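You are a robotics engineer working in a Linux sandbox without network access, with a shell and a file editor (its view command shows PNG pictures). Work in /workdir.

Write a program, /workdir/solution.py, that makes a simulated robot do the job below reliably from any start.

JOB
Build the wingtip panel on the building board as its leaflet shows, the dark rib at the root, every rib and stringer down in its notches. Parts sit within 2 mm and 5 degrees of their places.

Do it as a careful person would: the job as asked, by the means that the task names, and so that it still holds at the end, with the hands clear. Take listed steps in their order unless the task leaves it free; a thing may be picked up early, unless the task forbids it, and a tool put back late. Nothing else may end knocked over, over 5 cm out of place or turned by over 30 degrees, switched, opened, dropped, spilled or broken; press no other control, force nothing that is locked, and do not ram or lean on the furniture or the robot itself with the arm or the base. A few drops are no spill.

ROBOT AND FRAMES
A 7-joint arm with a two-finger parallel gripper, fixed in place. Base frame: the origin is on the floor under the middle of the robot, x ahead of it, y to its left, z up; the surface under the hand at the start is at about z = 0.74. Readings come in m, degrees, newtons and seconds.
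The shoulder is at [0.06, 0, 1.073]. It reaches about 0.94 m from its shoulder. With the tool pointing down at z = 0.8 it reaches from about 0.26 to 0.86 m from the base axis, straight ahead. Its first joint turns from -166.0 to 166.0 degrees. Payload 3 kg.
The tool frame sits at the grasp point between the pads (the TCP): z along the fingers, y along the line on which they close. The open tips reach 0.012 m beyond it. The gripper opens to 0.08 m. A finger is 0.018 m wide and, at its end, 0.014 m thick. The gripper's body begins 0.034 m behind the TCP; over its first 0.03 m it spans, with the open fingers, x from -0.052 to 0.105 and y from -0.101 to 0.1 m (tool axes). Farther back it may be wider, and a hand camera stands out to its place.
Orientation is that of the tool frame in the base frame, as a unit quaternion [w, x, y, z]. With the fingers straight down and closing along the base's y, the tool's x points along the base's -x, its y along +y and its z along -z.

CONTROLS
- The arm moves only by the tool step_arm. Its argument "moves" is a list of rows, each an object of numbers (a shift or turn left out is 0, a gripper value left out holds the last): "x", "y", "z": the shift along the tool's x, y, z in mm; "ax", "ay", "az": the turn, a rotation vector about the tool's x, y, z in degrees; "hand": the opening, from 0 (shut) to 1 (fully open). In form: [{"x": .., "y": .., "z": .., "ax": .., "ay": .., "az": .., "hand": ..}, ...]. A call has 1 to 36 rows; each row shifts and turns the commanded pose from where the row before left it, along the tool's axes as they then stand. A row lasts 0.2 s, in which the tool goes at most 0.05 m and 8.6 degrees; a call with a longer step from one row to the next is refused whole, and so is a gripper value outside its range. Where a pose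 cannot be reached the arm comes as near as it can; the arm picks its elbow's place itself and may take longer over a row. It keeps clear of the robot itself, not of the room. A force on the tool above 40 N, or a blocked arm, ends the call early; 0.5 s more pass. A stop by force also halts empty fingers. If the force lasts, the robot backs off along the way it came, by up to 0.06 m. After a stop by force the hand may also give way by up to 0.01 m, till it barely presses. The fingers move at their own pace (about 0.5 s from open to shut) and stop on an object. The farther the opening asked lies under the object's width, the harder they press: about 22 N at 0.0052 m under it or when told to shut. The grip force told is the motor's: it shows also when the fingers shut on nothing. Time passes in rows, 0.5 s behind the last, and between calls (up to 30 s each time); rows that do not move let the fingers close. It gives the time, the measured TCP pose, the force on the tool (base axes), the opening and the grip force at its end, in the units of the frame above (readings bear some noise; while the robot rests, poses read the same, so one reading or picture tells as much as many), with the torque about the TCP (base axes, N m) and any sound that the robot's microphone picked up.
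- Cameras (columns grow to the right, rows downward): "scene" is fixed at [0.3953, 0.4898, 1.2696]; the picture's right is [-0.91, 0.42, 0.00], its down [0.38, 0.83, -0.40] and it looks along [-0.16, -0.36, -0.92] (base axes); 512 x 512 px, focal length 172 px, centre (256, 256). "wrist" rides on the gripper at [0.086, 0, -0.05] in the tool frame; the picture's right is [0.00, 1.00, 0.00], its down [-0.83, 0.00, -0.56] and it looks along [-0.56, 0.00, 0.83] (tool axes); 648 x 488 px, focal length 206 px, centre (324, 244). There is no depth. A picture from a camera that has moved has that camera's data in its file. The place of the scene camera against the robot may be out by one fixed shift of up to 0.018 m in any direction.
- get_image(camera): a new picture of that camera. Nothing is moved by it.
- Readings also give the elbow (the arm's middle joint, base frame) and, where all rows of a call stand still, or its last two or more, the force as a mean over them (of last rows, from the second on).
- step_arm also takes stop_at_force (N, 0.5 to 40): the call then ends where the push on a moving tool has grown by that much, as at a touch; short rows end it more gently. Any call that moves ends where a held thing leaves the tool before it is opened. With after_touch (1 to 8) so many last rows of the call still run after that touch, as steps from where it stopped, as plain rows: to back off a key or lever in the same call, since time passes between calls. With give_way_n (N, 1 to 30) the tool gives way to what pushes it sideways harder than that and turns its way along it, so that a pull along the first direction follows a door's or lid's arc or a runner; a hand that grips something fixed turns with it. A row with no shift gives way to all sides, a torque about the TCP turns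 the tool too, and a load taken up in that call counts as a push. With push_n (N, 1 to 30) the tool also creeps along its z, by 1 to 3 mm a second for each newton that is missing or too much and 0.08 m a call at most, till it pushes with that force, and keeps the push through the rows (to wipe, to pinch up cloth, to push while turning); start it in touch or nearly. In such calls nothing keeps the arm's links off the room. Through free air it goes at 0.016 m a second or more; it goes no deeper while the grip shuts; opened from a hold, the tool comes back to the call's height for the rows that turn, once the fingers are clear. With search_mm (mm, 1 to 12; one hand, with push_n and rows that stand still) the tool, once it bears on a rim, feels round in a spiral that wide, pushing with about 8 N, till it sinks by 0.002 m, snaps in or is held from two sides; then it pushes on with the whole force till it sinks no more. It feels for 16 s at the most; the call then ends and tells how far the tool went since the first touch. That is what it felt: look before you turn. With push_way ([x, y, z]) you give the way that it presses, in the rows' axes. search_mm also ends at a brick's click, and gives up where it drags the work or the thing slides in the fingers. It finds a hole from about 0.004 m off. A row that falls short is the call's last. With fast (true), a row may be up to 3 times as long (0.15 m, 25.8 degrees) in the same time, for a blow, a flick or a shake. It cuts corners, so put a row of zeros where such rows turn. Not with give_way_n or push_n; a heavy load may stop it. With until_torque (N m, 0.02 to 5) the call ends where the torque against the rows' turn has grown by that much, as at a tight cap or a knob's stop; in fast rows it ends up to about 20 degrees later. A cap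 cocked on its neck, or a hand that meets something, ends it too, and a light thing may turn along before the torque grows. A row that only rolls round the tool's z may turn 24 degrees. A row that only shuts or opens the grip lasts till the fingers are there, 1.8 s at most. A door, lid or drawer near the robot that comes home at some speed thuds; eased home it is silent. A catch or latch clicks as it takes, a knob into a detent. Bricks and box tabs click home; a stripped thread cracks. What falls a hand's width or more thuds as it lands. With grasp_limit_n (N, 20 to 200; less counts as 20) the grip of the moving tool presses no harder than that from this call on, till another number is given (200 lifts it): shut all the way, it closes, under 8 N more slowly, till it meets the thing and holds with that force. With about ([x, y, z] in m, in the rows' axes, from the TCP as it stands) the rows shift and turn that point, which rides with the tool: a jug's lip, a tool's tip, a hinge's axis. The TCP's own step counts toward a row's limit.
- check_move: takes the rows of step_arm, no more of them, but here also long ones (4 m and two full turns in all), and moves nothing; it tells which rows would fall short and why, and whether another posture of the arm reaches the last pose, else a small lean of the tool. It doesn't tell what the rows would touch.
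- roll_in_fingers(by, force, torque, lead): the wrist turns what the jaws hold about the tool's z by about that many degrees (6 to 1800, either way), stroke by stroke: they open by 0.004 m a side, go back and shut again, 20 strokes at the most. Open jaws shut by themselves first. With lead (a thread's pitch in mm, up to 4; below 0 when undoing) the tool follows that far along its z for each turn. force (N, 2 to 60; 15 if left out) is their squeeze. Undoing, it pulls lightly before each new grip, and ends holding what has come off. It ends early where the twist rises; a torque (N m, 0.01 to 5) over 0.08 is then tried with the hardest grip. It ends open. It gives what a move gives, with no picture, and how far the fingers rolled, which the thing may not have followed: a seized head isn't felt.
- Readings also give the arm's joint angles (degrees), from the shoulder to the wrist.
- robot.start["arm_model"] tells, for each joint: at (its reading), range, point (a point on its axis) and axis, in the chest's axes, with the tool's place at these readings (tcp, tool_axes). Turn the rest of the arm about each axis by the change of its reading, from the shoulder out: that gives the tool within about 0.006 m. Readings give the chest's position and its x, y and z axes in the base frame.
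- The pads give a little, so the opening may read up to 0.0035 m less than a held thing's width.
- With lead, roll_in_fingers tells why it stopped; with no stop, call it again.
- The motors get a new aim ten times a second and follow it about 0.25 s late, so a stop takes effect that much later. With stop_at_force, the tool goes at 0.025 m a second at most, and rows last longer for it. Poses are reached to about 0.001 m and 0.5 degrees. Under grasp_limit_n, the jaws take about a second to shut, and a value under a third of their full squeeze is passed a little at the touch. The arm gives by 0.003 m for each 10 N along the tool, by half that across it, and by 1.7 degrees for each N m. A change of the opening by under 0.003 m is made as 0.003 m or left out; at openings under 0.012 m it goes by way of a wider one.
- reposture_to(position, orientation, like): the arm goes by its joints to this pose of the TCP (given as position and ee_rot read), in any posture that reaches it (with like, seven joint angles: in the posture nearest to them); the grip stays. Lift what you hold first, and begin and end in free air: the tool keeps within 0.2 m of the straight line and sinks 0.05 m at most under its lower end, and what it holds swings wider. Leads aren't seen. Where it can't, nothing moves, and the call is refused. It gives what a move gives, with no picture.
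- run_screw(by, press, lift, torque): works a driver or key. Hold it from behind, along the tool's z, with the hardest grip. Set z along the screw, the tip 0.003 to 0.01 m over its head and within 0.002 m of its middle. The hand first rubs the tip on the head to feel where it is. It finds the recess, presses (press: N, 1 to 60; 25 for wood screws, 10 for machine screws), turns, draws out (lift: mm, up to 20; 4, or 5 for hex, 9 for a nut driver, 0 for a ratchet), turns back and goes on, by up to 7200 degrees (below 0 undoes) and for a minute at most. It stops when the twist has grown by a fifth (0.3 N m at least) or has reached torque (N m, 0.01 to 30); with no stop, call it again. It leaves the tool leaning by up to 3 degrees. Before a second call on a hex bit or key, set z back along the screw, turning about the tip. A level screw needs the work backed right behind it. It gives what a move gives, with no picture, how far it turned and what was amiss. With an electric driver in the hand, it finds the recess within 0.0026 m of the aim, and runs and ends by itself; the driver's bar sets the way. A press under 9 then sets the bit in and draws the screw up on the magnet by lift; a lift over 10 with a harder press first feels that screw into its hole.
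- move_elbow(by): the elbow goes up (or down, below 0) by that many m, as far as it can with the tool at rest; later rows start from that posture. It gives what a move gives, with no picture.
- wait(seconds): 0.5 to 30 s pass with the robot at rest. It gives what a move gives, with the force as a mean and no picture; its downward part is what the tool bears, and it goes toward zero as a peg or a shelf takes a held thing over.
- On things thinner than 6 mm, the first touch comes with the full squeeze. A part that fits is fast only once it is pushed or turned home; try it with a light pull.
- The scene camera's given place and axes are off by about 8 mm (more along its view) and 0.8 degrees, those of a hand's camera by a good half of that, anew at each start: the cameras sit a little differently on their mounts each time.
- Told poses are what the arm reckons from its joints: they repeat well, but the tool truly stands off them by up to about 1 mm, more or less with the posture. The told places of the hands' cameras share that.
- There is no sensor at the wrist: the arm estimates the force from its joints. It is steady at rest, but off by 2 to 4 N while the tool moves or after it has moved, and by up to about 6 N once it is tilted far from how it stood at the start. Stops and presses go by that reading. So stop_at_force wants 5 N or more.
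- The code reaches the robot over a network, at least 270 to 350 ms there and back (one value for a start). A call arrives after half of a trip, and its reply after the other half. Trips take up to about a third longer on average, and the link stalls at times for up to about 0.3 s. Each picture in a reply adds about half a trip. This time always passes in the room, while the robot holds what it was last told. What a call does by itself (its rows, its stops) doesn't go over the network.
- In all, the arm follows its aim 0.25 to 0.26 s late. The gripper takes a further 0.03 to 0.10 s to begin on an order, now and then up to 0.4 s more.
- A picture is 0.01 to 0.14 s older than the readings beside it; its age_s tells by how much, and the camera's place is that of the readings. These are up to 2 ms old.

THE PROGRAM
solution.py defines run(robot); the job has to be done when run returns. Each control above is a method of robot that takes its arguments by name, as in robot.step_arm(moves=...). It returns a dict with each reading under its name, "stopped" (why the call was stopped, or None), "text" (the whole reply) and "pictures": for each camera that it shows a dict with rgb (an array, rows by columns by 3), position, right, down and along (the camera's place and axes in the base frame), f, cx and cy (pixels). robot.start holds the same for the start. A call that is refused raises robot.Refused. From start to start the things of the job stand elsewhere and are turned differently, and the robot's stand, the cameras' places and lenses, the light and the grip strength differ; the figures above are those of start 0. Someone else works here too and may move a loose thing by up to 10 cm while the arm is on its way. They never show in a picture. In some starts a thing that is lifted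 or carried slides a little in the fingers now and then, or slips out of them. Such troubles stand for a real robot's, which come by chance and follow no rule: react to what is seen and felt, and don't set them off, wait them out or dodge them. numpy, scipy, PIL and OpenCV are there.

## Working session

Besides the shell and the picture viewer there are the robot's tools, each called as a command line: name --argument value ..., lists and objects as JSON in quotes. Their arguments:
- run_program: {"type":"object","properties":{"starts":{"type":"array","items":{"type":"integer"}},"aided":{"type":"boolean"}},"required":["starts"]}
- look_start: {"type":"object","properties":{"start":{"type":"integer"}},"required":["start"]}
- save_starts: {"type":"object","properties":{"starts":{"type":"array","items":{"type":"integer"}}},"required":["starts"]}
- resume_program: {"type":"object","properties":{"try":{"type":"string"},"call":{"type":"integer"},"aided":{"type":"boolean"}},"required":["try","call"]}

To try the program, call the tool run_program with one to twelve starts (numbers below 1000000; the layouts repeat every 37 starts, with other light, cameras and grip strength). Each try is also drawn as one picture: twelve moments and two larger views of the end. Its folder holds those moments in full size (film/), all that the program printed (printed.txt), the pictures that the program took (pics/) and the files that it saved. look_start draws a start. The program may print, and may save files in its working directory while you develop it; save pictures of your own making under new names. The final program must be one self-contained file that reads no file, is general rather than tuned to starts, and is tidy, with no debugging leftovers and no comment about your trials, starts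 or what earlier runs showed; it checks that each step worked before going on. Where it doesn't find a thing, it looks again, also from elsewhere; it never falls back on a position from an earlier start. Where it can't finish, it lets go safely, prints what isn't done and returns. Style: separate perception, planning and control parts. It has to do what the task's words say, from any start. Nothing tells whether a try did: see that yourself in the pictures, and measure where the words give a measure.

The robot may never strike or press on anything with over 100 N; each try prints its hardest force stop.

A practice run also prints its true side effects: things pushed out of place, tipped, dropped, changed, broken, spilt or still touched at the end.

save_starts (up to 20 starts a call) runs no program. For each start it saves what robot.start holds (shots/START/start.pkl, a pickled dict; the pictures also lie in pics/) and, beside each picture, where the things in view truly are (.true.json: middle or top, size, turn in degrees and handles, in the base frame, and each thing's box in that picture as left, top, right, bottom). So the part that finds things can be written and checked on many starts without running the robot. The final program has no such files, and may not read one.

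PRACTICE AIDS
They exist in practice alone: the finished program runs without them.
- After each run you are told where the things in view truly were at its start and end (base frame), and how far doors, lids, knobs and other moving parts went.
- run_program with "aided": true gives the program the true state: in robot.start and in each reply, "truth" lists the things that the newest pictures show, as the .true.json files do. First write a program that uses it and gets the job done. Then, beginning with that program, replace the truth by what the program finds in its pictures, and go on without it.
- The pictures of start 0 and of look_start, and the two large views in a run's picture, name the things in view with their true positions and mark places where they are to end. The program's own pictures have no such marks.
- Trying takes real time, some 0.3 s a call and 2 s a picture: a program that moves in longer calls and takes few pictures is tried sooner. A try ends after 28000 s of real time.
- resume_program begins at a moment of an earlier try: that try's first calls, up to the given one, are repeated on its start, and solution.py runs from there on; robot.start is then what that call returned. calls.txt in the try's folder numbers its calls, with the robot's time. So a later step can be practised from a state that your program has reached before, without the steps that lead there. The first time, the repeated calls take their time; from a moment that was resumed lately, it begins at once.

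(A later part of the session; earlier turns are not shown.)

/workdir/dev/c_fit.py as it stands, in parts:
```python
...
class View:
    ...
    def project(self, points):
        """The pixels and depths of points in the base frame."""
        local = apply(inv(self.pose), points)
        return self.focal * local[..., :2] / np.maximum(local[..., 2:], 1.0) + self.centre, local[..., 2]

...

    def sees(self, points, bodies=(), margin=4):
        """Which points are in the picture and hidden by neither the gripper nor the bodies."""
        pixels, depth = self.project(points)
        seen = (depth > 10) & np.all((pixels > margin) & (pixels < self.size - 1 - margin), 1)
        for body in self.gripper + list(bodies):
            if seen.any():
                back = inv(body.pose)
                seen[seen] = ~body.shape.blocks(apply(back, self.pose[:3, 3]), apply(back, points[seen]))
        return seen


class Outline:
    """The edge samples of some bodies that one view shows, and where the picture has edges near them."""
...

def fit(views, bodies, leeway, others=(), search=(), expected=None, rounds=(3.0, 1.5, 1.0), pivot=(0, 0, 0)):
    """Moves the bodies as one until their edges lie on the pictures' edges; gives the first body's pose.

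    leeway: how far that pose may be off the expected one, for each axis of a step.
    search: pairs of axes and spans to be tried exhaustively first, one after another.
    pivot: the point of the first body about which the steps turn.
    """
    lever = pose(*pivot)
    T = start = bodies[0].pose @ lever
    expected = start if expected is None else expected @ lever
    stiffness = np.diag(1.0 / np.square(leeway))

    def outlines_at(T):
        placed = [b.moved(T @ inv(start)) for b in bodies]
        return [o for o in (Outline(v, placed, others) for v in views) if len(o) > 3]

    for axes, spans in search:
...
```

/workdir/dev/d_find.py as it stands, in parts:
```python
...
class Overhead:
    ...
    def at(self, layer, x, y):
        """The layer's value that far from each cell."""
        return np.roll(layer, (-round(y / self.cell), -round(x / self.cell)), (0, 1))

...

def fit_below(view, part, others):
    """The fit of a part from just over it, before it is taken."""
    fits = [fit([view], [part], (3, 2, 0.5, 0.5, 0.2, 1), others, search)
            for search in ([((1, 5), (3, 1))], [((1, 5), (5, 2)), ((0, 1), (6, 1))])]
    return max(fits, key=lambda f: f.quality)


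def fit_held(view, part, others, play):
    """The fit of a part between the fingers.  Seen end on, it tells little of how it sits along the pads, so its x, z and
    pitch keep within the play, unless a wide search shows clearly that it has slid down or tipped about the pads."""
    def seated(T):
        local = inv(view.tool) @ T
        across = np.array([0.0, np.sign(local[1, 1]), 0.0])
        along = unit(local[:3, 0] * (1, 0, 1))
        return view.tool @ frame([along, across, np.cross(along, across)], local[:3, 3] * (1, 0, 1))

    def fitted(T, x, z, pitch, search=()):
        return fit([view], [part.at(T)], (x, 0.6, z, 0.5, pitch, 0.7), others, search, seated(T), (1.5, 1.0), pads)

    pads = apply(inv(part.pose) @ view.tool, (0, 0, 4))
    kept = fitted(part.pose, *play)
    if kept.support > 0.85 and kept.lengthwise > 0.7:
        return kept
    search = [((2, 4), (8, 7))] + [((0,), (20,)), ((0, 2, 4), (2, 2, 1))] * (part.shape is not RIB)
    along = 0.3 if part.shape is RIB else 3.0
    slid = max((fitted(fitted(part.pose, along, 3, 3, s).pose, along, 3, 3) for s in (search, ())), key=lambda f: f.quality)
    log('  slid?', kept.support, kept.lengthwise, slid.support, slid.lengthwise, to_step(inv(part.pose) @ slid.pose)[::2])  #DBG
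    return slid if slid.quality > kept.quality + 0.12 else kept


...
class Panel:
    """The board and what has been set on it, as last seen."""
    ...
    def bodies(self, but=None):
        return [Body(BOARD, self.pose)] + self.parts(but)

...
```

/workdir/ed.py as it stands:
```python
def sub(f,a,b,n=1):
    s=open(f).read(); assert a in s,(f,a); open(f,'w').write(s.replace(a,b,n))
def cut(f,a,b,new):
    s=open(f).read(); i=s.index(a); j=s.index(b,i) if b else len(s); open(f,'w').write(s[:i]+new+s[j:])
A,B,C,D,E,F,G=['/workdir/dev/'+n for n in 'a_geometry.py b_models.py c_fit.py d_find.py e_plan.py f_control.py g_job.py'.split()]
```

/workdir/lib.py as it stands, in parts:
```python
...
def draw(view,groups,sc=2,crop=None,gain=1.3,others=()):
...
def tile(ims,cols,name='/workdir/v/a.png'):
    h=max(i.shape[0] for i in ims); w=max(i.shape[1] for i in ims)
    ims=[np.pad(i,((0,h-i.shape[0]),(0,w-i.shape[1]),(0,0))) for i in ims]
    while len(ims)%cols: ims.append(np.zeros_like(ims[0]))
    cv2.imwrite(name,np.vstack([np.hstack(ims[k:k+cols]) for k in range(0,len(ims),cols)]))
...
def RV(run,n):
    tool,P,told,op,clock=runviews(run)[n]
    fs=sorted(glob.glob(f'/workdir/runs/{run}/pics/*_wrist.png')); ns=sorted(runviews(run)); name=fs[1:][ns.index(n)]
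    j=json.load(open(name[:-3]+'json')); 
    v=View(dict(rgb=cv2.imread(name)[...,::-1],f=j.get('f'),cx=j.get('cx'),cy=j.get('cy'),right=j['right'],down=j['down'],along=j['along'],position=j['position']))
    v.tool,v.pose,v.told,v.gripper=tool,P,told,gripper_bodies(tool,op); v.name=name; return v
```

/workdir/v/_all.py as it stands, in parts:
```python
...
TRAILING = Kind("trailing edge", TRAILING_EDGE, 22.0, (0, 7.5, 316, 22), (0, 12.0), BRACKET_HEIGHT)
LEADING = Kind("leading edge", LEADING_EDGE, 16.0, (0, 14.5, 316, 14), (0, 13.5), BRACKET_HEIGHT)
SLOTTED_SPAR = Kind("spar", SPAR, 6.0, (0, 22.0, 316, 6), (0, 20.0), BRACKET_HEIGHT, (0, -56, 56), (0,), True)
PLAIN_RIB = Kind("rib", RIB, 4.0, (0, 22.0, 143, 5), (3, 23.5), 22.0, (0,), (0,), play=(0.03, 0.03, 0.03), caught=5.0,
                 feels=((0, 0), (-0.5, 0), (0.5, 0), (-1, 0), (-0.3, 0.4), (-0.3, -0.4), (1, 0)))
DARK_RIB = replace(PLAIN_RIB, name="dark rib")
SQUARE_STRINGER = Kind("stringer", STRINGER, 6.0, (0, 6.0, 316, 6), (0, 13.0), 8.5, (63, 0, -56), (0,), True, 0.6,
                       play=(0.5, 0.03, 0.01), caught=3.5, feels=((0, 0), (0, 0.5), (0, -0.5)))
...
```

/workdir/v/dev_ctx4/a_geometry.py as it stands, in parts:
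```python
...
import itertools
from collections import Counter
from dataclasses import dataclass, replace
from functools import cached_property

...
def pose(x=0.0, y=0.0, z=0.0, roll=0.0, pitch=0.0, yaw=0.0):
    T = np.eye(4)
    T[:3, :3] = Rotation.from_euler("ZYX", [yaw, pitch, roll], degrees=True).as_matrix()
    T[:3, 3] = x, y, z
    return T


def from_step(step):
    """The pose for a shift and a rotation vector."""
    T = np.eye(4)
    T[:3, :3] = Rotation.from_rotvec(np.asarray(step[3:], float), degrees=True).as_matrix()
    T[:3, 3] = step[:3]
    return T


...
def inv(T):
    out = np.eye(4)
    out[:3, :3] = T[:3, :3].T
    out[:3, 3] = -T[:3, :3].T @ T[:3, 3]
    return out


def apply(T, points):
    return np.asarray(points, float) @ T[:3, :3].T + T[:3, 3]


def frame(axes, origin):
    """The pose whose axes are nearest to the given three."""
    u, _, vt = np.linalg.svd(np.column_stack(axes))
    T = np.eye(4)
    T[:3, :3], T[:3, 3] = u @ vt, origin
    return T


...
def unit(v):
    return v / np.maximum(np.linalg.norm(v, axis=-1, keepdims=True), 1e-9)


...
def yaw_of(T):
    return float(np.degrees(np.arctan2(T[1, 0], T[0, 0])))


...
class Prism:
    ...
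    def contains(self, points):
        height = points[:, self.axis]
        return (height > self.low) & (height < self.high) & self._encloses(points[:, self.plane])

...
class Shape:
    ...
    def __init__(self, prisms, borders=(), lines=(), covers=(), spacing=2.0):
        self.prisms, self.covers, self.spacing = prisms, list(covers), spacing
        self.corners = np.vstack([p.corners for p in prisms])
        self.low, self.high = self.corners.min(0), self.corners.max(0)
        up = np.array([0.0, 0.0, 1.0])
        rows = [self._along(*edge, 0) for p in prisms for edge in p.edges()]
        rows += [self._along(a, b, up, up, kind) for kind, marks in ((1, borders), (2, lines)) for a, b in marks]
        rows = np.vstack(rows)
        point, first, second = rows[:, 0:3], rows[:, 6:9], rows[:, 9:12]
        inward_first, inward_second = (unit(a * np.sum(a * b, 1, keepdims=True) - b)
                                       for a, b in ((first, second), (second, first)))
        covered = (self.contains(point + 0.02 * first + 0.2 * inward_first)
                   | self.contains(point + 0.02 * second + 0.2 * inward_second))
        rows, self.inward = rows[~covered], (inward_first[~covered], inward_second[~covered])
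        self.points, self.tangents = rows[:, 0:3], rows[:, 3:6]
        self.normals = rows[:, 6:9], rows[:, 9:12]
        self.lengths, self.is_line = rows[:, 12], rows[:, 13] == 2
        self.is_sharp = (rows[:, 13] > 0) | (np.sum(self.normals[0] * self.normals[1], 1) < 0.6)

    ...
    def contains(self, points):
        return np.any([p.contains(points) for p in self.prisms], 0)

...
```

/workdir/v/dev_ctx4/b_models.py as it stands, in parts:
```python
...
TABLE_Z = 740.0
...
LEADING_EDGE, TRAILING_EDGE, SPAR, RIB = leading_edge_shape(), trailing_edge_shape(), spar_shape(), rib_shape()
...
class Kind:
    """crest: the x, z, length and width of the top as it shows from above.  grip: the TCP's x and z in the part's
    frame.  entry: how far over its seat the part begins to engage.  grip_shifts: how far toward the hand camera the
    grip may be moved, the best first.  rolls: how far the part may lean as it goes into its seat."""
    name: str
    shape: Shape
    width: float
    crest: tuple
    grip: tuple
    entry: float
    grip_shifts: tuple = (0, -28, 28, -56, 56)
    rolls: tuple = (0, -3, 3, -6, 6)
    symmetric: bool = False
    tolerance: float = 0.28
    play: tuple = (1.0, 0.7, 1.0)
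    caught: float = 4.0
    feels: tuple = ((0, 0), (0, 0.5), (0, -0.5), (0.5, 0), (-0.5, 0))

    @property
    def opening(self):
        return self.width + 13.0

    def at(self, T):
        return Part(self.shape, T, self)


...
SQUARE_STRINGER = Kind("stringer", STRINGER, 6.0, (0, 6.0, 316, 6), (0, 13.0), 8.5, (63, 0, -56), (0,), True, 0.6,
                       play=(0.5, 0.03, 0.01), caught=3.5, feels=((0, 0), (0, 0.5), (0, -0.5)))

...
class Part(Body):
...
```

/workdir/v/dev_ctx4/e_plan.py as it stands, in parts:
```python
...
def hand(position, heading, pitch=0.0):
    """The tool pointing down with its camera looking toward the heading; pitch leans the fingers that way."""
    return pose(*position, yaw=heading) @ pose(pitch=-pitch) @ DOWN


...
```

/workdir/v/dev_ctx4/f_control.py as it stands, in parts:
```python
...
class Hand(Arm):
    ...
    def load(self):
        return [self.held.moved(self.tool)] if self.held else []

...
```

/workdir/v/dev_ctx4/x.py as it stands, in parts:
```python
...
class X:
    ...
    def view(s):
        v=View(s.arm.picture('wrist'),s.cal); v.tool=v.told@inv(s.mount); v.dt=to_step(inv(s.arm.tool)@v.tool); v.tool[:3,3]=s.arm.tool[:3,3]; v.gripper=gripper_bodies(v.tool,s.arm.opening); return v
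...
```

```bash
cd /workdir && cat >> lib.py <<'E'
KINDS={k.name:k for k in (TRAILING,LEADING,SLOTTED_SPAR,PLAIN_RIB,DARK_RIB,SQUARE_STRINGER)}
def drops(prefix):
    out=[]
    for f in sorted(glob.glob(f'/workdir/runs/{prefix}_*/state_*.pkl'),key=lambda f:(f.split('/')[-2],int(f.split('state_')[1][:-4]))):
        s=pickle.load(open(f,'rb'))
        if 'views' in s: s['run']=f.split('/')[-2]; out.append(s)
    return out
E
cat > t1.py <<'E'
from lib import *
D=drops('027'); print(len(D)); ims=[]
for i,s in enumerate(D):
    v=RV(s['run'],s['views'][0]); c=v.project(np.array([[*s['at'][:2],750]]))[0][0]
    x0=int(np.clip(c[0]-150,0,348)); im=cv2.imread(v.name)[0:240,x0:x0+300]
    im=cv2.resize(im,None,fx=1.1,fy=1.1); cv2.putText(im,f"{i} {s['run'][9:]} {s['kind']}",(3,14),0,0.5,(0,255,255),1); ims.append(im)
tile(ims[:30],6)
E
python3 t1.py
```

```text
31
```

View /workdir/v/a.png

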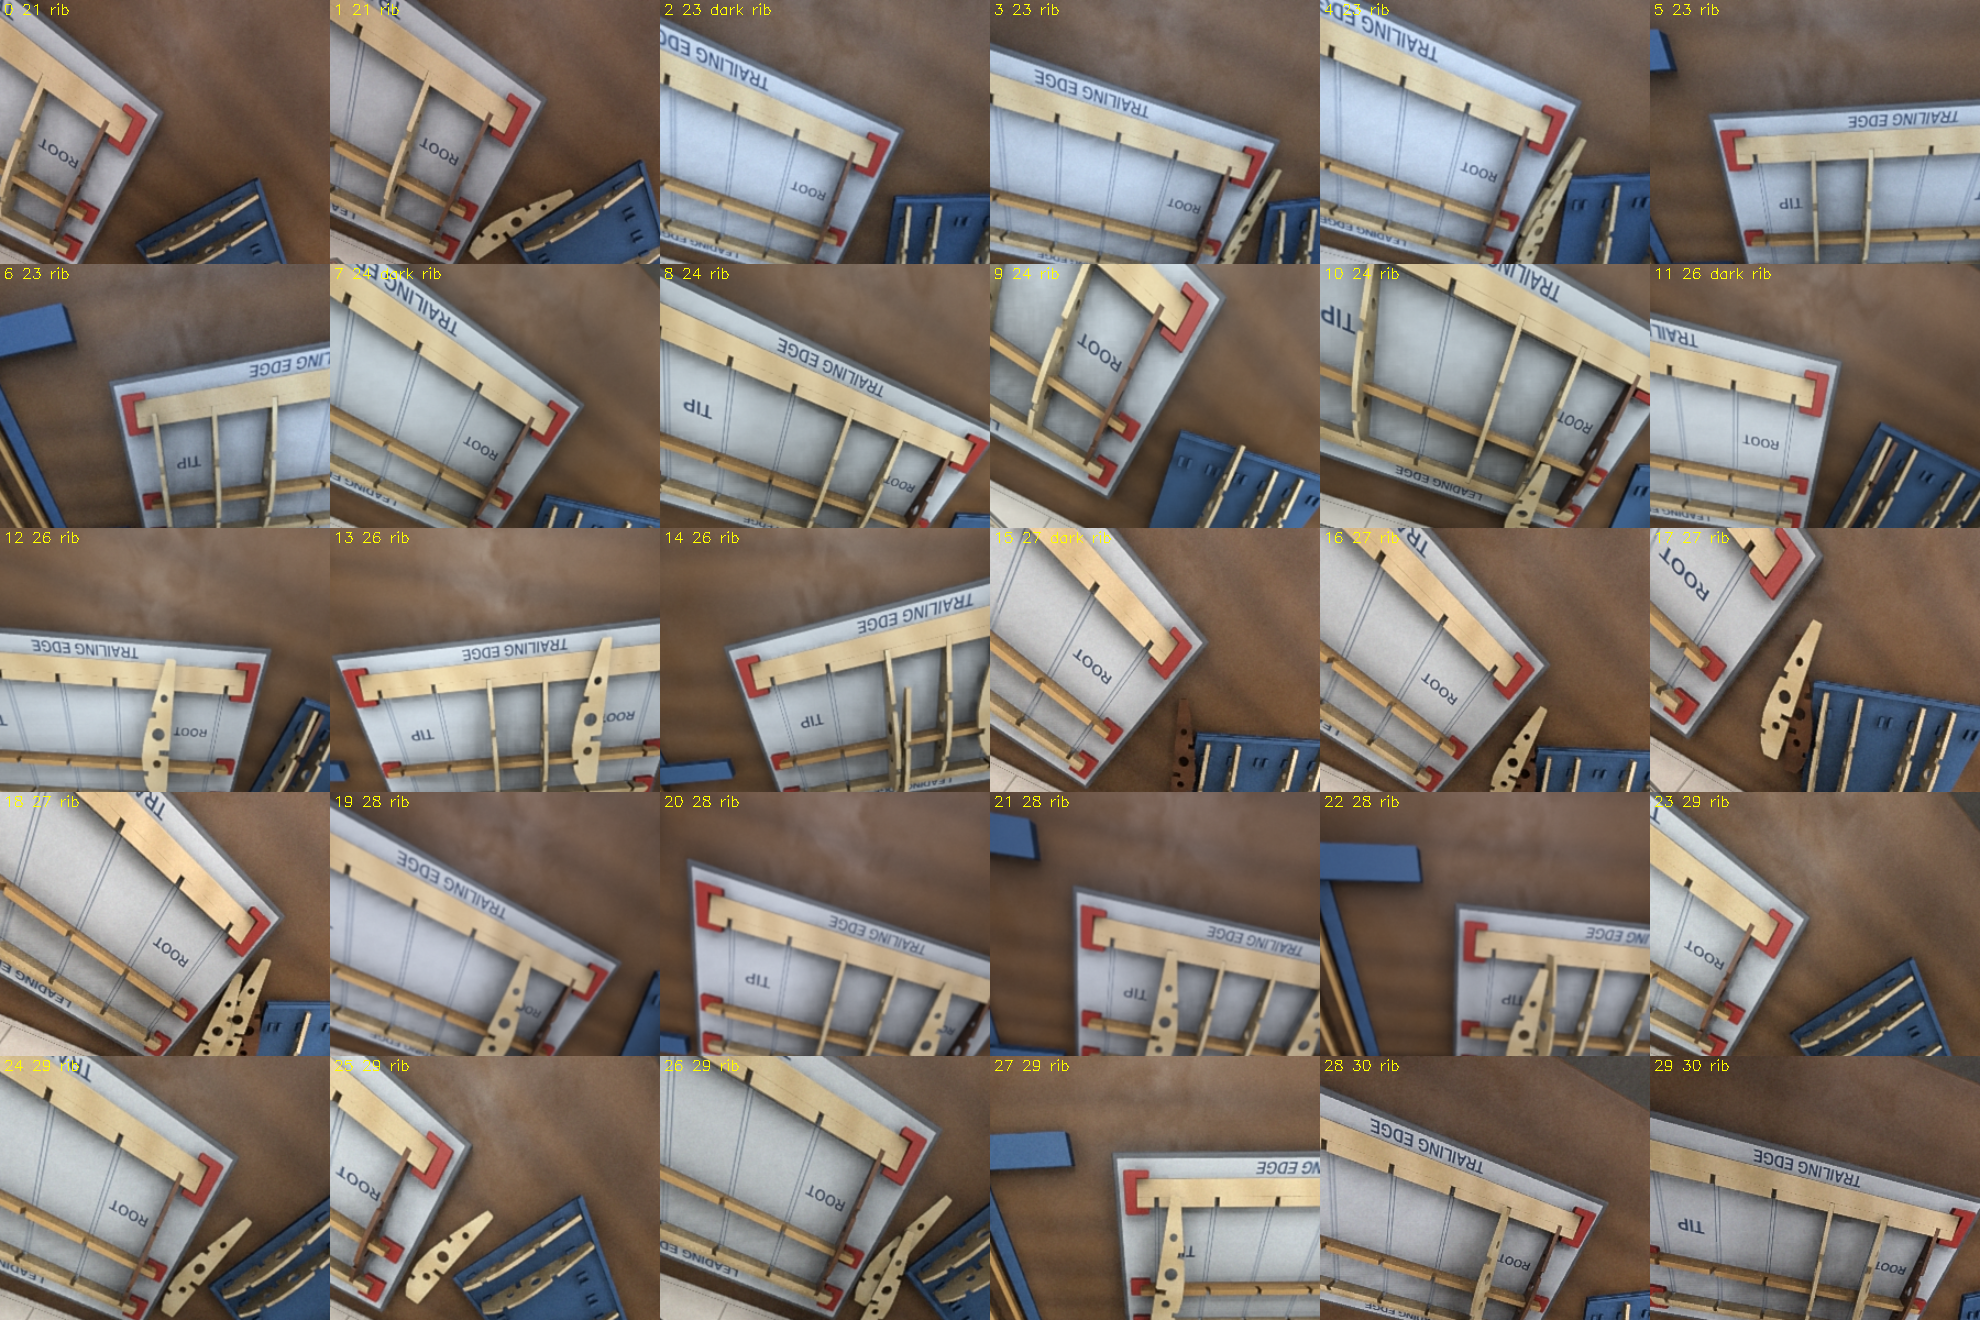

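```bash
cd /workdir && cat > p3.py <<'E'
from ed import *
sub(C,'''rounds=(3.0, 1.5, 1.0), pivot=(0, 0, 0)):''','''rounds=(3.0, 1.5, 1.0), lever=np.eye(4)):''')
sub(C,'''    pivot: the point of the first body about which the steps turn.
    """
    lever = pose(*pivot)
''','''    lever: the frame in which the steps are taken, posed in the first body's.
    """
''')
sub(D,"pads = apply(inv(part.pose) @ view.tool, (0, 0, 4))","pads = pose(*apply(inv(part.pose) @ view.tool, (0, 0, 4)))")
sub(C,'''    def sees(self, points''','''    def without(self, bodies):
        """A copy whose edge maps are blind to the edges of these bodies."""
        known = np.zeros(self.rgb.shape[:2], np.uint8)
        for body in bodies:
            for column, row in Outline(self, [body], ()).pixels:
                cv2.circle(known, (round(column), round(row)), 2, 1, -1)
        twin = copy(self)
        twin.edge_maps = np.where(known, 0, self.edge_maps).astype(np.int8)
        return twin

    def sees(self, points''')
sub(A,"from collections import Counter\n","from collections import Counter\nfrom copy import copy\n")
sub(A,'''        self.low, self.high = self.corners.min(0), self.corners.max(0)
        up =''','''        self.low, self.high = self.corners.min(0), self.corners.max(0)
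        self.middle = (self.low + self.high) / 2
        up =''')
sub(D,'def fit_below(','''def fallen_poses(view, part, reach, turn):
    """Rough poses, the likeliest first, of a part that has come down on any of its sides within that reach and turn."""
    shape, (x, y, _) = part.shape, apply(part.pose, part.shape.middle)
    half = shape.high[0]
    steps = np.array([(a, b, 0, 0, 0, 0) for a in np.arange(-reach, reach, half / 18) for b in np.arange(-reach, reach, 2.0)])
    found = []
    for roll, height, yaw in itertools.product(part.kind.sides, (6, 32), np.arange(-turn, turn, 210 / half)):
        T, side = pose(x, y, TABLE_Z + height, yaw=yaw_of(part.pose) + yaw), pose(roll=roll) @ pose(*-shape.middle)
        outline = Outline(view, [part.at(T @ side)], ())
        if len(outline) > 10:
            merits = outline.merits(T, steps) / np.sqrt(outline.weights.sum())
            found.append((merits.max(), roll, T @ from_step(steps[merits.argmax()]) @ side))
    kept = []
    for _, roll, T in sorted(found, key=lambda f: -f[0]):
        ends = view.project(apply(T, shape.middle + np.outer((-1, 1), (half, 0, 0))))[0]
        if all(roll != other or np.abs(ends - others).max() > 14 for other, others, _ in kept):
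            kept.append((roll, ends, T))
    return [T for _, _, T in kept]


def fit_fallen(views, part, others, depth):
    """The fit of a part in any attitude.  It may lie that much nearer to the first view or farther from it."""
    middle = apply(part.pose, part.shape.middle)
    along = part.pose[:3, 0]
    across = unit(np.cross(views[0].pose[:3, 3] - middle, along))
    lever = inv(part.pose) @ frame([along, across, np.cross(along, across)], middle)
    tilt = np.degrees(0.5 * depth / part.shape.high[0])
    search = [((2, 4), (depth, tilt)), ((0, 5), (12, 1.5)), ((1, 3), (3, 16)), ((2, 4), (4, 2))]
    return fit(views, [part], (10, 5, 10, 15, 5, 3), others, search, rounds=(2.0, 1.5, 1.0), lever=lever)


def find_fallen(views, part, known, reach, turn):
    """The part as it has come down near its last pose, or None."""
    blind = [view.without([b for b in known if isinstance(b, Part)]) for view in views]
    trials = []
    for T in fallen_poses(blind[0], part, reach, turn)[:14]:
        seen = fit_fallen(blind, part.at(T), (), 26)
        seen = fit_fallen(blind, part.at(seen.pose), known, 4)
        trials.append(seen)
    return sorted(trials,key=lambda f:-f.quality)


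def fit_below(''')
sub(B,"    feels: tuple = ((0, 0), (0, 0.5)","    sides: range = range(0, 360, 30)\n    feels: tuple = ((0, 0), (0, 0.5)")
sub(B,"caught=3.5, feels","caught=3.5, sides=range(0, 90, 45), feels")
E
python3 p3.py; cat >> lib.py <<'E'
def scene_of(s):
    P=Panel(s['board'])
    for seat,f in zip(P.seats,s['filled']): seat.filled=f
    loose=[Part(KINDS[n].shape,T,KINDS[n],q) for n,T,q in s['loose']]
    return P,loose
def truths(s):
    t=s['truth']; return t if isinstance(t,list) else t['things']
E
cat > t2.py <<'E'
from lib import *
from multiprocessing import Pool
D=drops('027')
def one(i):
    s=D[i]; views=[RV(s['run'],n) for n in s['views']]; P,loose=scene_of(s); kind=KINDS[s['kind']]
    tool=views[0].tool; known=P.bodies()+loose
    held=hand((3,0,23.5),0); 
    yaw=yaw_of(s['board'])+90
    part=kind.at(pose(*s['at'],yaw=yaw)); t=time.time()
    R=find_fallen(views[:2],part,known,110,40)
    out=f"{i} {s['run']} {s['kind']} t={time.time()-t:.0f}s"
    for r in R[:3]:
        m=apply(r.pose,RIB.middle); tt=min((x for x in truths(s) if 'rib' in x['name']),key=lambda x:np.linalg.norm(1000*np.array(x['centre'])-m))
        out+=f"\n    sup {r.support:.2f} len {r.lengthwise:.2f} n {r.samples:.0f} roll {np.degrees(np.arctan2(r.pose[2,1],r.pose[2,2])):.0f} err {m-1000*np.array(tt['centre'])} tilt {tt['tilt']}"
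    print(out,flush=True)
    c=views[0].project(apply(R[0].pose,RIB.middle)[None])[0][0]; x0,y0=int(np.clip(c[0]-80,0,488)),int(np.clip(c[1]-80,0,328))
    im=draw(views[0],[kind.at(R[0].pose)],2,(x0,y0,x0+160,y0+160),1.0,known); cv2.putText(im,str(i),(3,14),0,0.5,(0,255,255),1); return im
ids=[int(a) for a in sys.argv[1:]] or range(len(D))
tile(Pool(2).map(one,ids,1),6)
E
OMP_NUM_THREADS=1 python3 t2.py 0 1 2 3 5 6 7 10 12 14 15 19
```

```text
0 027_start21 rib t=10s
    sup 0.85 len 0.77 n 267 roll -0 err [0.5  0.06 0.88] tilt 0
    sup 0.60 len 0.61 n 280 roll 26 err [-2.21  5.2   0.77] tilt 0
    sup 0.60 len 0.60 n 26 roll 88 err [ 14.06  44.26 -24.9 ] tilt 0
1 027_start21 rib t=10s
    sup 0.92 len 0.87 n 200 roll 87 err [0.38 0.08 1.66] tilt 90
    sup 0.92 len 0.86 n 201 roll 87 err [0.38 0.1  1.6 ] tilt 90
    sup 0.83 len 0.68 n 302 roll 115 err [-0.1   1.29 -2.77] tilt 90
2 027_start23 dark rib t=10s
    sup 0.95 len 0.62 n 26 roll 19 err [  1.35  53.01 -26.69] tilt 0
    sup 0.89 len 0.44 n 38 roll 178 err [-22.    24.18 -30.22] tilt 0
    sup 0.75 len 0.47 n 90 roll 91 err [  6.04  34.18 -16.55] tilt 0
3 027_start23 rib t=10s
    sup 0.81 len 0.78 n 215 roll 55 err [-0.09 -0.64  1.34] tilt 54
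    sup 0.92 len 0.52 n 44 roll -178 err [27.64  3.52 -9.38] tilt 54
    sup 0.97 len 0.00 n 46 roll -155 err [34.71 18.81 -8.18] tilt 54
5 027_start23 rib t=9s
    sup 0.91 len 0.75 n 201 roll -1 err [ 0.1  -0.08  0.14] tilt 0
    sup 0.64 len 0.44 n 217 roll 178 err [ 1.54  0.79 -4.88] tilt 0
    sup 0.92 len 0.00 n 30 roll -1 err [ 65.07 -61.22 -25.84] tilt 0
6 027_start23 rib t=9s
    sup 0.87 len 0.64 n 167 roll 0 err [0.25 0.31 0.31] tilt 0
    sup 0.87 len 0.63 n 166 roll 0 err [0.19 0.23 0.32] tilt 0
    sup 0.68 len 0.41 n 292 roll 178 err [  1.61   0.09 -11.98] tilt 2
7 027_start24 dark rib t=9s
    sup 0.93 len 0.50 n 104 roll 101 err [-35.78  -7.17 -18.48] tilt 0
    sup 0.82 len 0.45 n 119 roll 170 err [ -2.92  39.95 -27.89] tilt 0
    sup 0.64 len 0.40 n 132 roll 8 err [ -1.71  40.75 -10.4 ] tilt 0
10 027_start24 rib t=10s
    sup 0.85 len 0.81 n 181 roll 97 err [0.17 0.69 0.96] tilt 96
    sup 0.84 len 0.78 n 180 roll 96 err [0.15 0.57 1.14] tilt 96
    sup 0.87 len 0.68 n 238 roll -1 err [-0.21 -0.1   1.42] tilt 0
12 027_start26 rib t=9s
    sup 0.91 len 0.87 n 298 roll 87 err [ 0.91 -0.61  2.53] tilt 90
    sup 0.92 len 0.87 n 305 roll 87 err [ 0.91 -0.64  2.65] tilt 90
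    sup 0.91 len 0.86 n 304 roll 87 err [ 0.91 -0.63  2.65] tilt 90
14 027_start26 rib t=9s
    sup 0.63 len 0.49 n 92 roll -3 err [134.37 -64.88 -35.36] tilt 9
    sup 0.55 len 0.37 n 197 roll 2 err [ -2.05   5.96 -18.08] tilt 4
    sup 0.58 len 0.27 n 209 roll -66 err [117.26 -66.51 -20.18] tilt 9
15 027_start27 dark rib t=9s
    sup 0.85 len 0.86 n 264 roll -66 err [-0.33  0.71  1.93] tilt 69
    sup 0.85 len 0.86 n 239 roll -64 err [-0.3   0.63  2.06] tilt 69
    sup 0.67 len 0.37 n 63 roll -11 err [ 75.49 -36.68  -3.56] tilt 69
19 027_start28 rib t=9s
    sup 0.82 len 0.72 n 233 roll -92 err [-0.68  0.4   0.95] tilt 90
    sup 0.82 len 0.69 n 230 roll -92 err [-0.69  0.29  1.05] tilt 90
    sup 0.81 len 0.69 n 231 roll -92 err [-0.69  0.28  1.1 ] tilt 90
```

View /workdir/v/a.png

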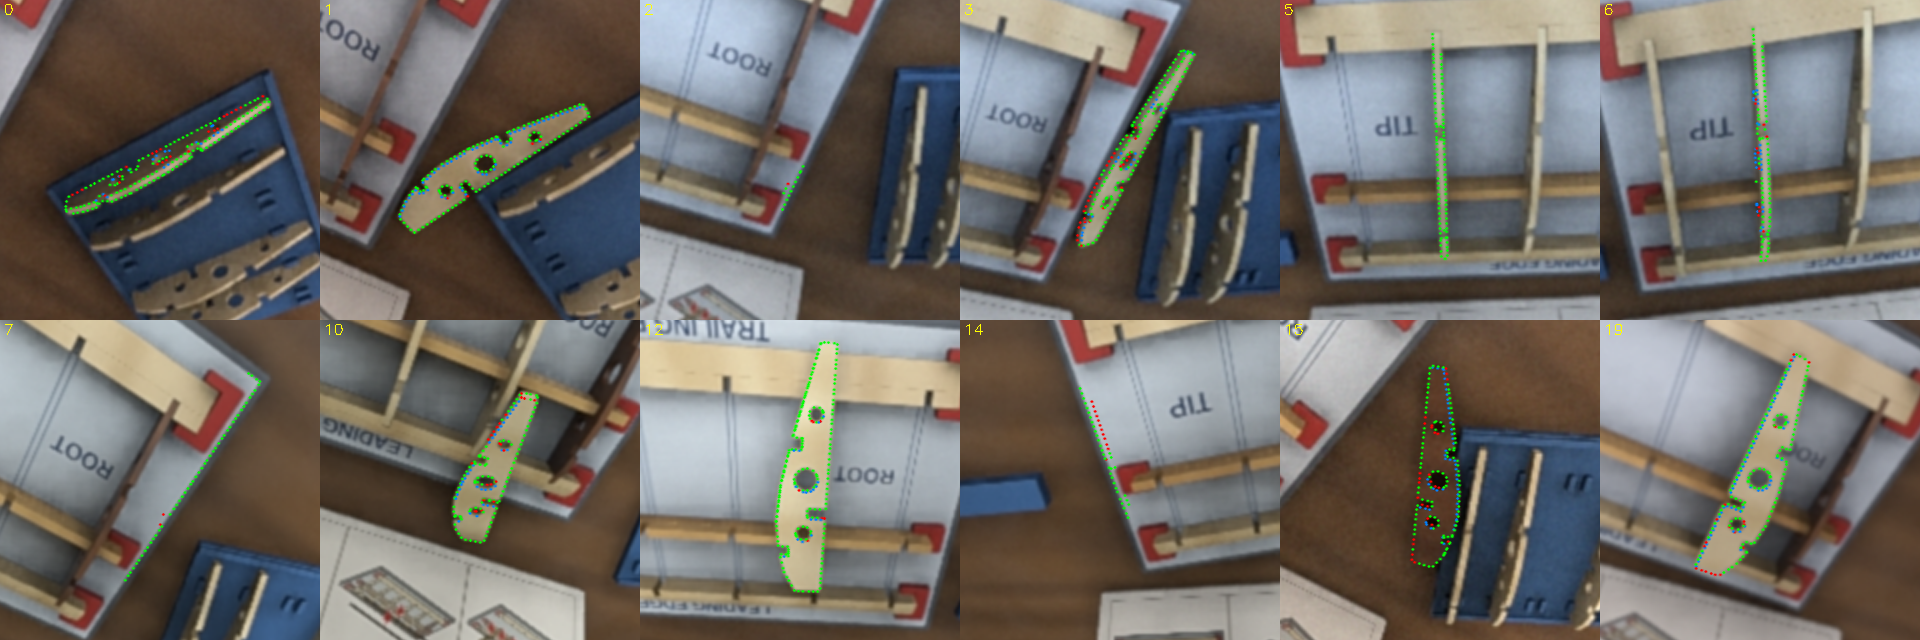

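```bash
cd /workdir && cat > p3.py <<'E'
from ed import *
sub(C,'''            for column, row in Outline(self, [body], ()).pixels:
''','''            outline = Outline(self, [body], [b for b in bodies if b is not body])
            for column, row in outline.pixels[~outline.is_line]:
''')
cut(D,'def find_fallen(','def fit_below(','''def find_fallen(views, part, known, reach, turn):
    """The part as it has come down near its last pose, or None."""
    def is_possible(trial):
        points = apply(trial.pose, trial.shape.points)
        buried = sum(b.shape.contains(apply(inv(b.pose), points)).mean() for b in known)
        return points[:, 2].min() > TABLE_Z - 4 and buried < 0.25

    blind = [view.without(known) for view in views]
    trials = []
    for ordered in (blind, blind[::-1]):
        for T in fallen_poses(ordered[0], part, reach, turn)[:9]:
            seen = fit_fallen(ordered, part.at(T), (), 26)
            seen = fit_fallen(ordered, part.at(seen.pose), known, 4)
            trials.append(Part(part.shape, seen.pose, part.kind, seen.quality * min(1.0, seen.samples / 150)))
    return sorted(filter(is_possible, trials), key=lambda p: -p.quality)


''')
E
python3 p3.py; sed -i 's/sup {r.support:.2f} len {r.lengthwise:.2f} n {r.samples:.0f}/q {r.quality:.2f}/; s/for r in R\[:3\]/for r in R[:2]/; s/f"\\n    q/f" | q/' t2.py; OMP_NUM_THREADS=1 python3 t2.py | sort -n | sed 's/027_start//; s/  */ /g'
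```

```text
0 21 rib t=23s | q 0.81 roll -0 err [0.5 0.06 0.88] tilt 0 | q 0.79 roll -0 err [0.48 0.12 0.76] tilt 0
1 21 rib t=23s | q 0.90 roll 87 err [0.38 0.08 1.66] tilt 90 | q 0.89 roll 87 err [0.39 0.06 1.67] tilt 90
2 23 dark rib t=21s | q 0.73 roll -0 err [ 0.76 -0.17 0.99] tilt 0 | q 0.72 roll 0 err [ 0.74 -0.17 0.99] tilt 0
3 23 rib t=22s | q 0.79 roll 55 err [-0.11 -0.52 1.21] tilt 54 | q 0.78 roll 55 err [-0.15 -0.56 1.21] tilt 54
4 23 rib t=23s | q 0.81 roll 62 err [ 0.26 0.89 -0.98] tilt 60 | q 0.81 roll 62 err [ 0.29 0.96 -1.01] tilt 60
5 23 rib t=22s | q 0.58 roll 179 err [ 1.32 1.07 -3.84] tilt 0 | q 0.56 roll 179 err [ 1.55 1.25 -3.91] tilt 0
6 23 rib t=22s | q 0.76 roll -0 err [0.31 0.27 0.37] tilt 0 | q 0.53 roll 178 err [ 1.8 0.26 -12.01] tilt 2
7 24 dark rib t=22s | q 0.76 roll -0 err [ 0.2 -0.62 1.55] tilt 0 | q 0.75 roll -0 err [ 0.2 -0.59 1.5 ] tilt 0
8 24 rib t=25s | q 0.80 roll -1 err [0.28 0.07 1.84] tilt 0 | q 0.78 roll -1 err [ 0.17 -0.06 1.83] tilt 0
9 24 rib t=25s | q 0.84 roll -0 err [ 0.15 -0.79 2.17] tilt 1 | q 0.84 roll -0 err [ 0.18 -0.76 2.19] tilt 1
10 24 rib t=26s | q 0.78 roll -1 err [-0.21 -0.08 1.36] tilt 0 | q 0.77 roll -1 err [-0.22 -0.1 1.39] tilt 0
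11 26 dark rib t=22s | q 0.43 roll -35 err [-3.31 -9.5 -5.94] tilt 0 | q 0.36 roll -74 err [-6.25 -7.91 -9.84] tilt 0
12 26 rib t=23s | q 0.89 roll 87 err [ 0.9 -0.62 2.53] tilt 90 | q 0.89 roll 87 err [ 0.91 -0.64 2.65] tilt 90
13 26 rib t=22s | q 0.83 roll 83 err [ 0.8 -0.19 0.67] tilt 90 | q 0.83 roll 84 err [ 0.8 -0.19 0.6 ] tilt 90
14 26 rib t=22s | q 0.66 roll 2 err [ 0.9 -0.05 0.95] tilt 4 | q 0.56 roll 17 err [-11.29 -10.33 -0.36] tilt 4
15 27 dark rib t=22s | q 0.86 roll -66 err [-0.32 0.7 1.95] tilt 69 | q 0.86 roll -66 err [-0.33 0.71 1.93] tilt 69
16 27 rib t=26s | q 0.87 roll 97 err [-0.71 0.97 0.67] tilt 101 | q 0.87 roll 97 err [-0.76 0.92 0.71] tilt 101
17 27 rib t=23s | q 0.89 roll 98 err [-0. 0.48 2.04] tilt 101 | q 0.88 roll 103 err [-0.07 0.46 2.26] tilt 101
18 27 rib t=23s | q 0.85 roll -86 err [-0.2 -0.06 0.9 ] tilt 82 | q 0.85 roll -86 err [-0.18 -0.03 0.92] tilt 82
19 28 rib t=23s | q 0.77 roll -92 err [-0.68 0.4 0.95] tilt 90 | q 0.77 roll -93 err [-0.71 0.24 1.13] tilt 90
20 28 rib t=21s | q 0.74 roll -1 err [0.12 0.92 0.15] tilt 0 | q 0.74 roll -0 err [0.03 0.99 0.22] tilt 0
21 28 rib t=23s | q 0.80 roll -93 err [-0.06 0.76 0.96] tilt 90 | q 0.80 roll -93 err [-0.11 0.78 0.84] tilt 90
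22 28 rib t=21s | q 0.83 roll 86 err [-0.88 0.36 0.98] tilt 90 | q 0.83 roll 86 err [-0.86 0.38 0.96] tilt 90
23 29 rib t=25s | q 0.82 roll 0 err [-0.52 0.12 0.61] tilt 0 | q 0.82 roll 0 err [-0.45 0.03 0.85] tilt 0
24 29 rib t=23s | q 0.89 roll 87 err [-0.03 -0.52 2.06] tilt 90 | q 0.89 roll 87 err [ 0. -0.5 2.03] tilt 90
25 29 rib t=24s | q 0.88 roll 87 err [ 0.24 -0.9 3.25] tilt 90 | q 0.88 roll 87 err [ 0.23 -0.91 3.31] tilt 90
26 29 rib t=24s | q 0.83 roll -100 err [-0.96 0.54 0.23] tilt 97 | q 0.82 roll -100 err [-0.97 0.54 0.23] tilt 97
27 29 rib t=24s | q 0.85 roll -90 err [-0.75 -0.66 0.6 ] tilt 89 | q 0.84 roll -91 err [-0.81 -0.5 0.35] tilt 89
28 30 rib t=20s | q 0.87 roll 28 err [-0.39 0.36 0.58] tilt 28 | q 0.56 roll -151 err [ 1.05 1.24 -1.77] tilt 28
29 30 rib t=24s | q 0.86 roll -0 err [0.55 0.27 0.3 ] tilt 0 | q 0.85 roll -0 err [0.54 0.27 0.32] tilt 0
30 30 rib t=22s | q 0.89 roll -92 err [ 0.94 1.44 -0.33] tilt 90 | q 0.89 roll -91 err [ 1.03 1.45 -0.44] tilt 90
```

View /workdir/v/a.png

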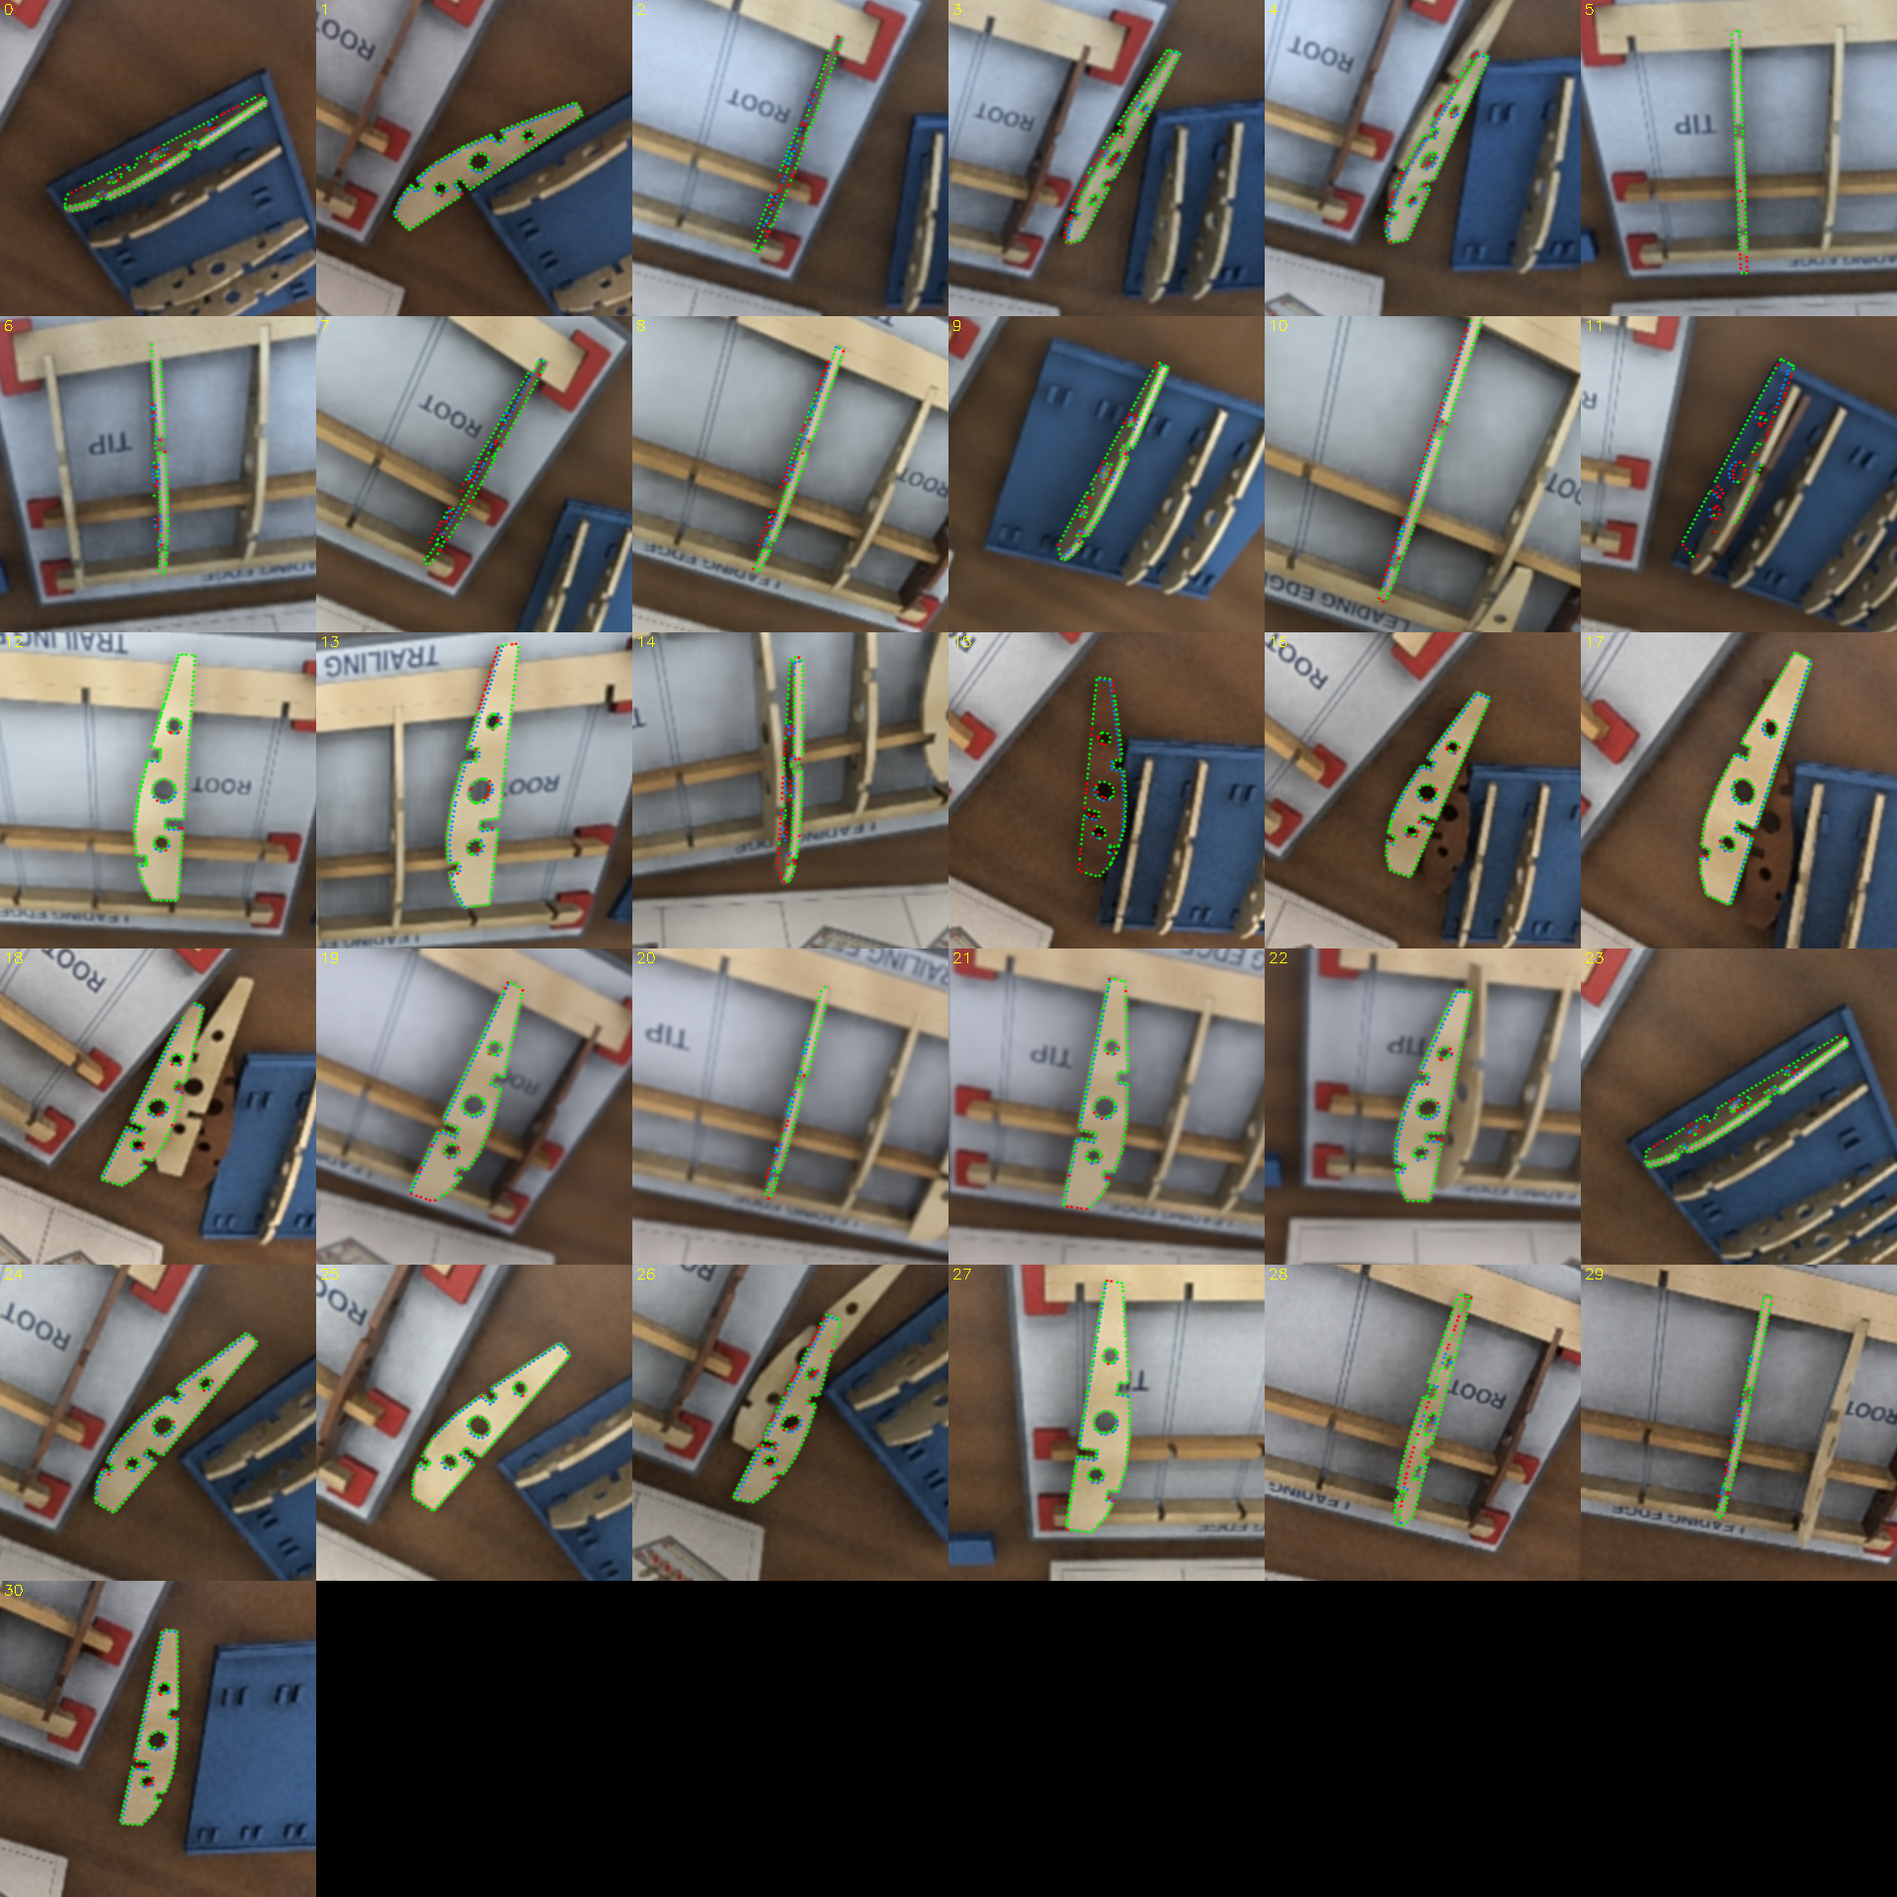

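```bash
cd /workdir && grep -n -e "found spar" -e near -e SETBACK -e " scan" -e ===== -e grip runs/027_start28/log.txt | head -24 | cut -c1-150; grep -l "no longer" runs/02*/log.txt; cat runs/02[2-7]*/log.txt | grep " near" | sed 's/[][]/ /g' | awk '{print $(NF-2),$(NF-1)}' | sort -n | head -12 | tr '\n' ';'
```

```text
4:[11] ===== trailing edge at x 0, y -75 mm
5:[17] scan [543.62 392.21 754.  ]
10:[17] grip 0.46 [  0.   0.  12.   0.   0. 180.] [0. 0. 0. 0. 0. 0.]
11:[19]   near [-0.62 -0.42 -0.13 -0.46 -0.21 -0.04] 0.92 0.76 242.90
40:[41] ===== leading edge at x 0, y 73 mm
41:[41] grip 1.52 [  0.    0.   13.5   0.   -0.  180. ] [0. 0. 0. 3. 0. 0.]
42:[43]   near [-0.74 -0.31 -0.3   0.13 -0.05  0.02] 0.94 0.77 242.38
63:[61] ===== spar at x 0, y 19 mm
64:[67] scan [679.54 238.69 754.  ]
65:[67]   found spar [686.88 241.02 741.63] 33.48 [16.39 -0.07] 0.70
68:[67] grip 0.03 [-0.  0. 20. -0. -0.  0.] [  0.   0.   0.   0.   0. 180.]
69:[69]   near [ 0.33 -0.13  0.05 -0.06  0.03 -0.03] 0.53 0.70 246.68
70:[69] SETBACK the spar is no longer where it was seen
71:[69] ===== spar at x 0, y 19 mm
72:[73] scan [686.88 241.02 754.  ]
73:[73]   found spar [686.82 241.45 742.07] 33.50 [17.19 -0.06] 0.70
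75:[73] grip 0.03 [-0. -0. 20.  0. -0.  0.] [  0.   0.   0.   0.   0. 180.]
76:[75]   near [-0.07 -0.17 -0.16 -0.03  0.05 -0.05] 0.53 0.70 245.93
77:[75] SETBACK the spar is no longer where it was seen
78:[75] ===== spar at x 0, y 19 mm
79:[79] scan [686.82 241.45 754.  ]
80:[79]   found spar [690.5  236.17 740.54] 33.50 [-0.25 -0.22] 0.74
83:[79] grip 0.03 [-0.  0. 20.  0. -0. -0.] [  0.   0.   0.   0.   0. 180.]
84:[81]   near [ 0.21  0.3  -0.08  0.88  0.07  0.05] 0.94 0.86 191.85
runs/021_start0/log.txt
runs/021_start1/log.txt
runs/021_start3/log.txt
runs/026_start1/log.txt
runs/027_start21/log.txt
runs/027_start27/log.txt
runs/027_start28/log.txt
0.13 0.33;0.50 0.33;0.53 0.70;0.53 0.70;0.73 0.69;0.76 0.85;0.78 0.61;0.79 0.81;0.83 0.53;0.83 0.60;0.84 0.58;0.84 0.71;
```

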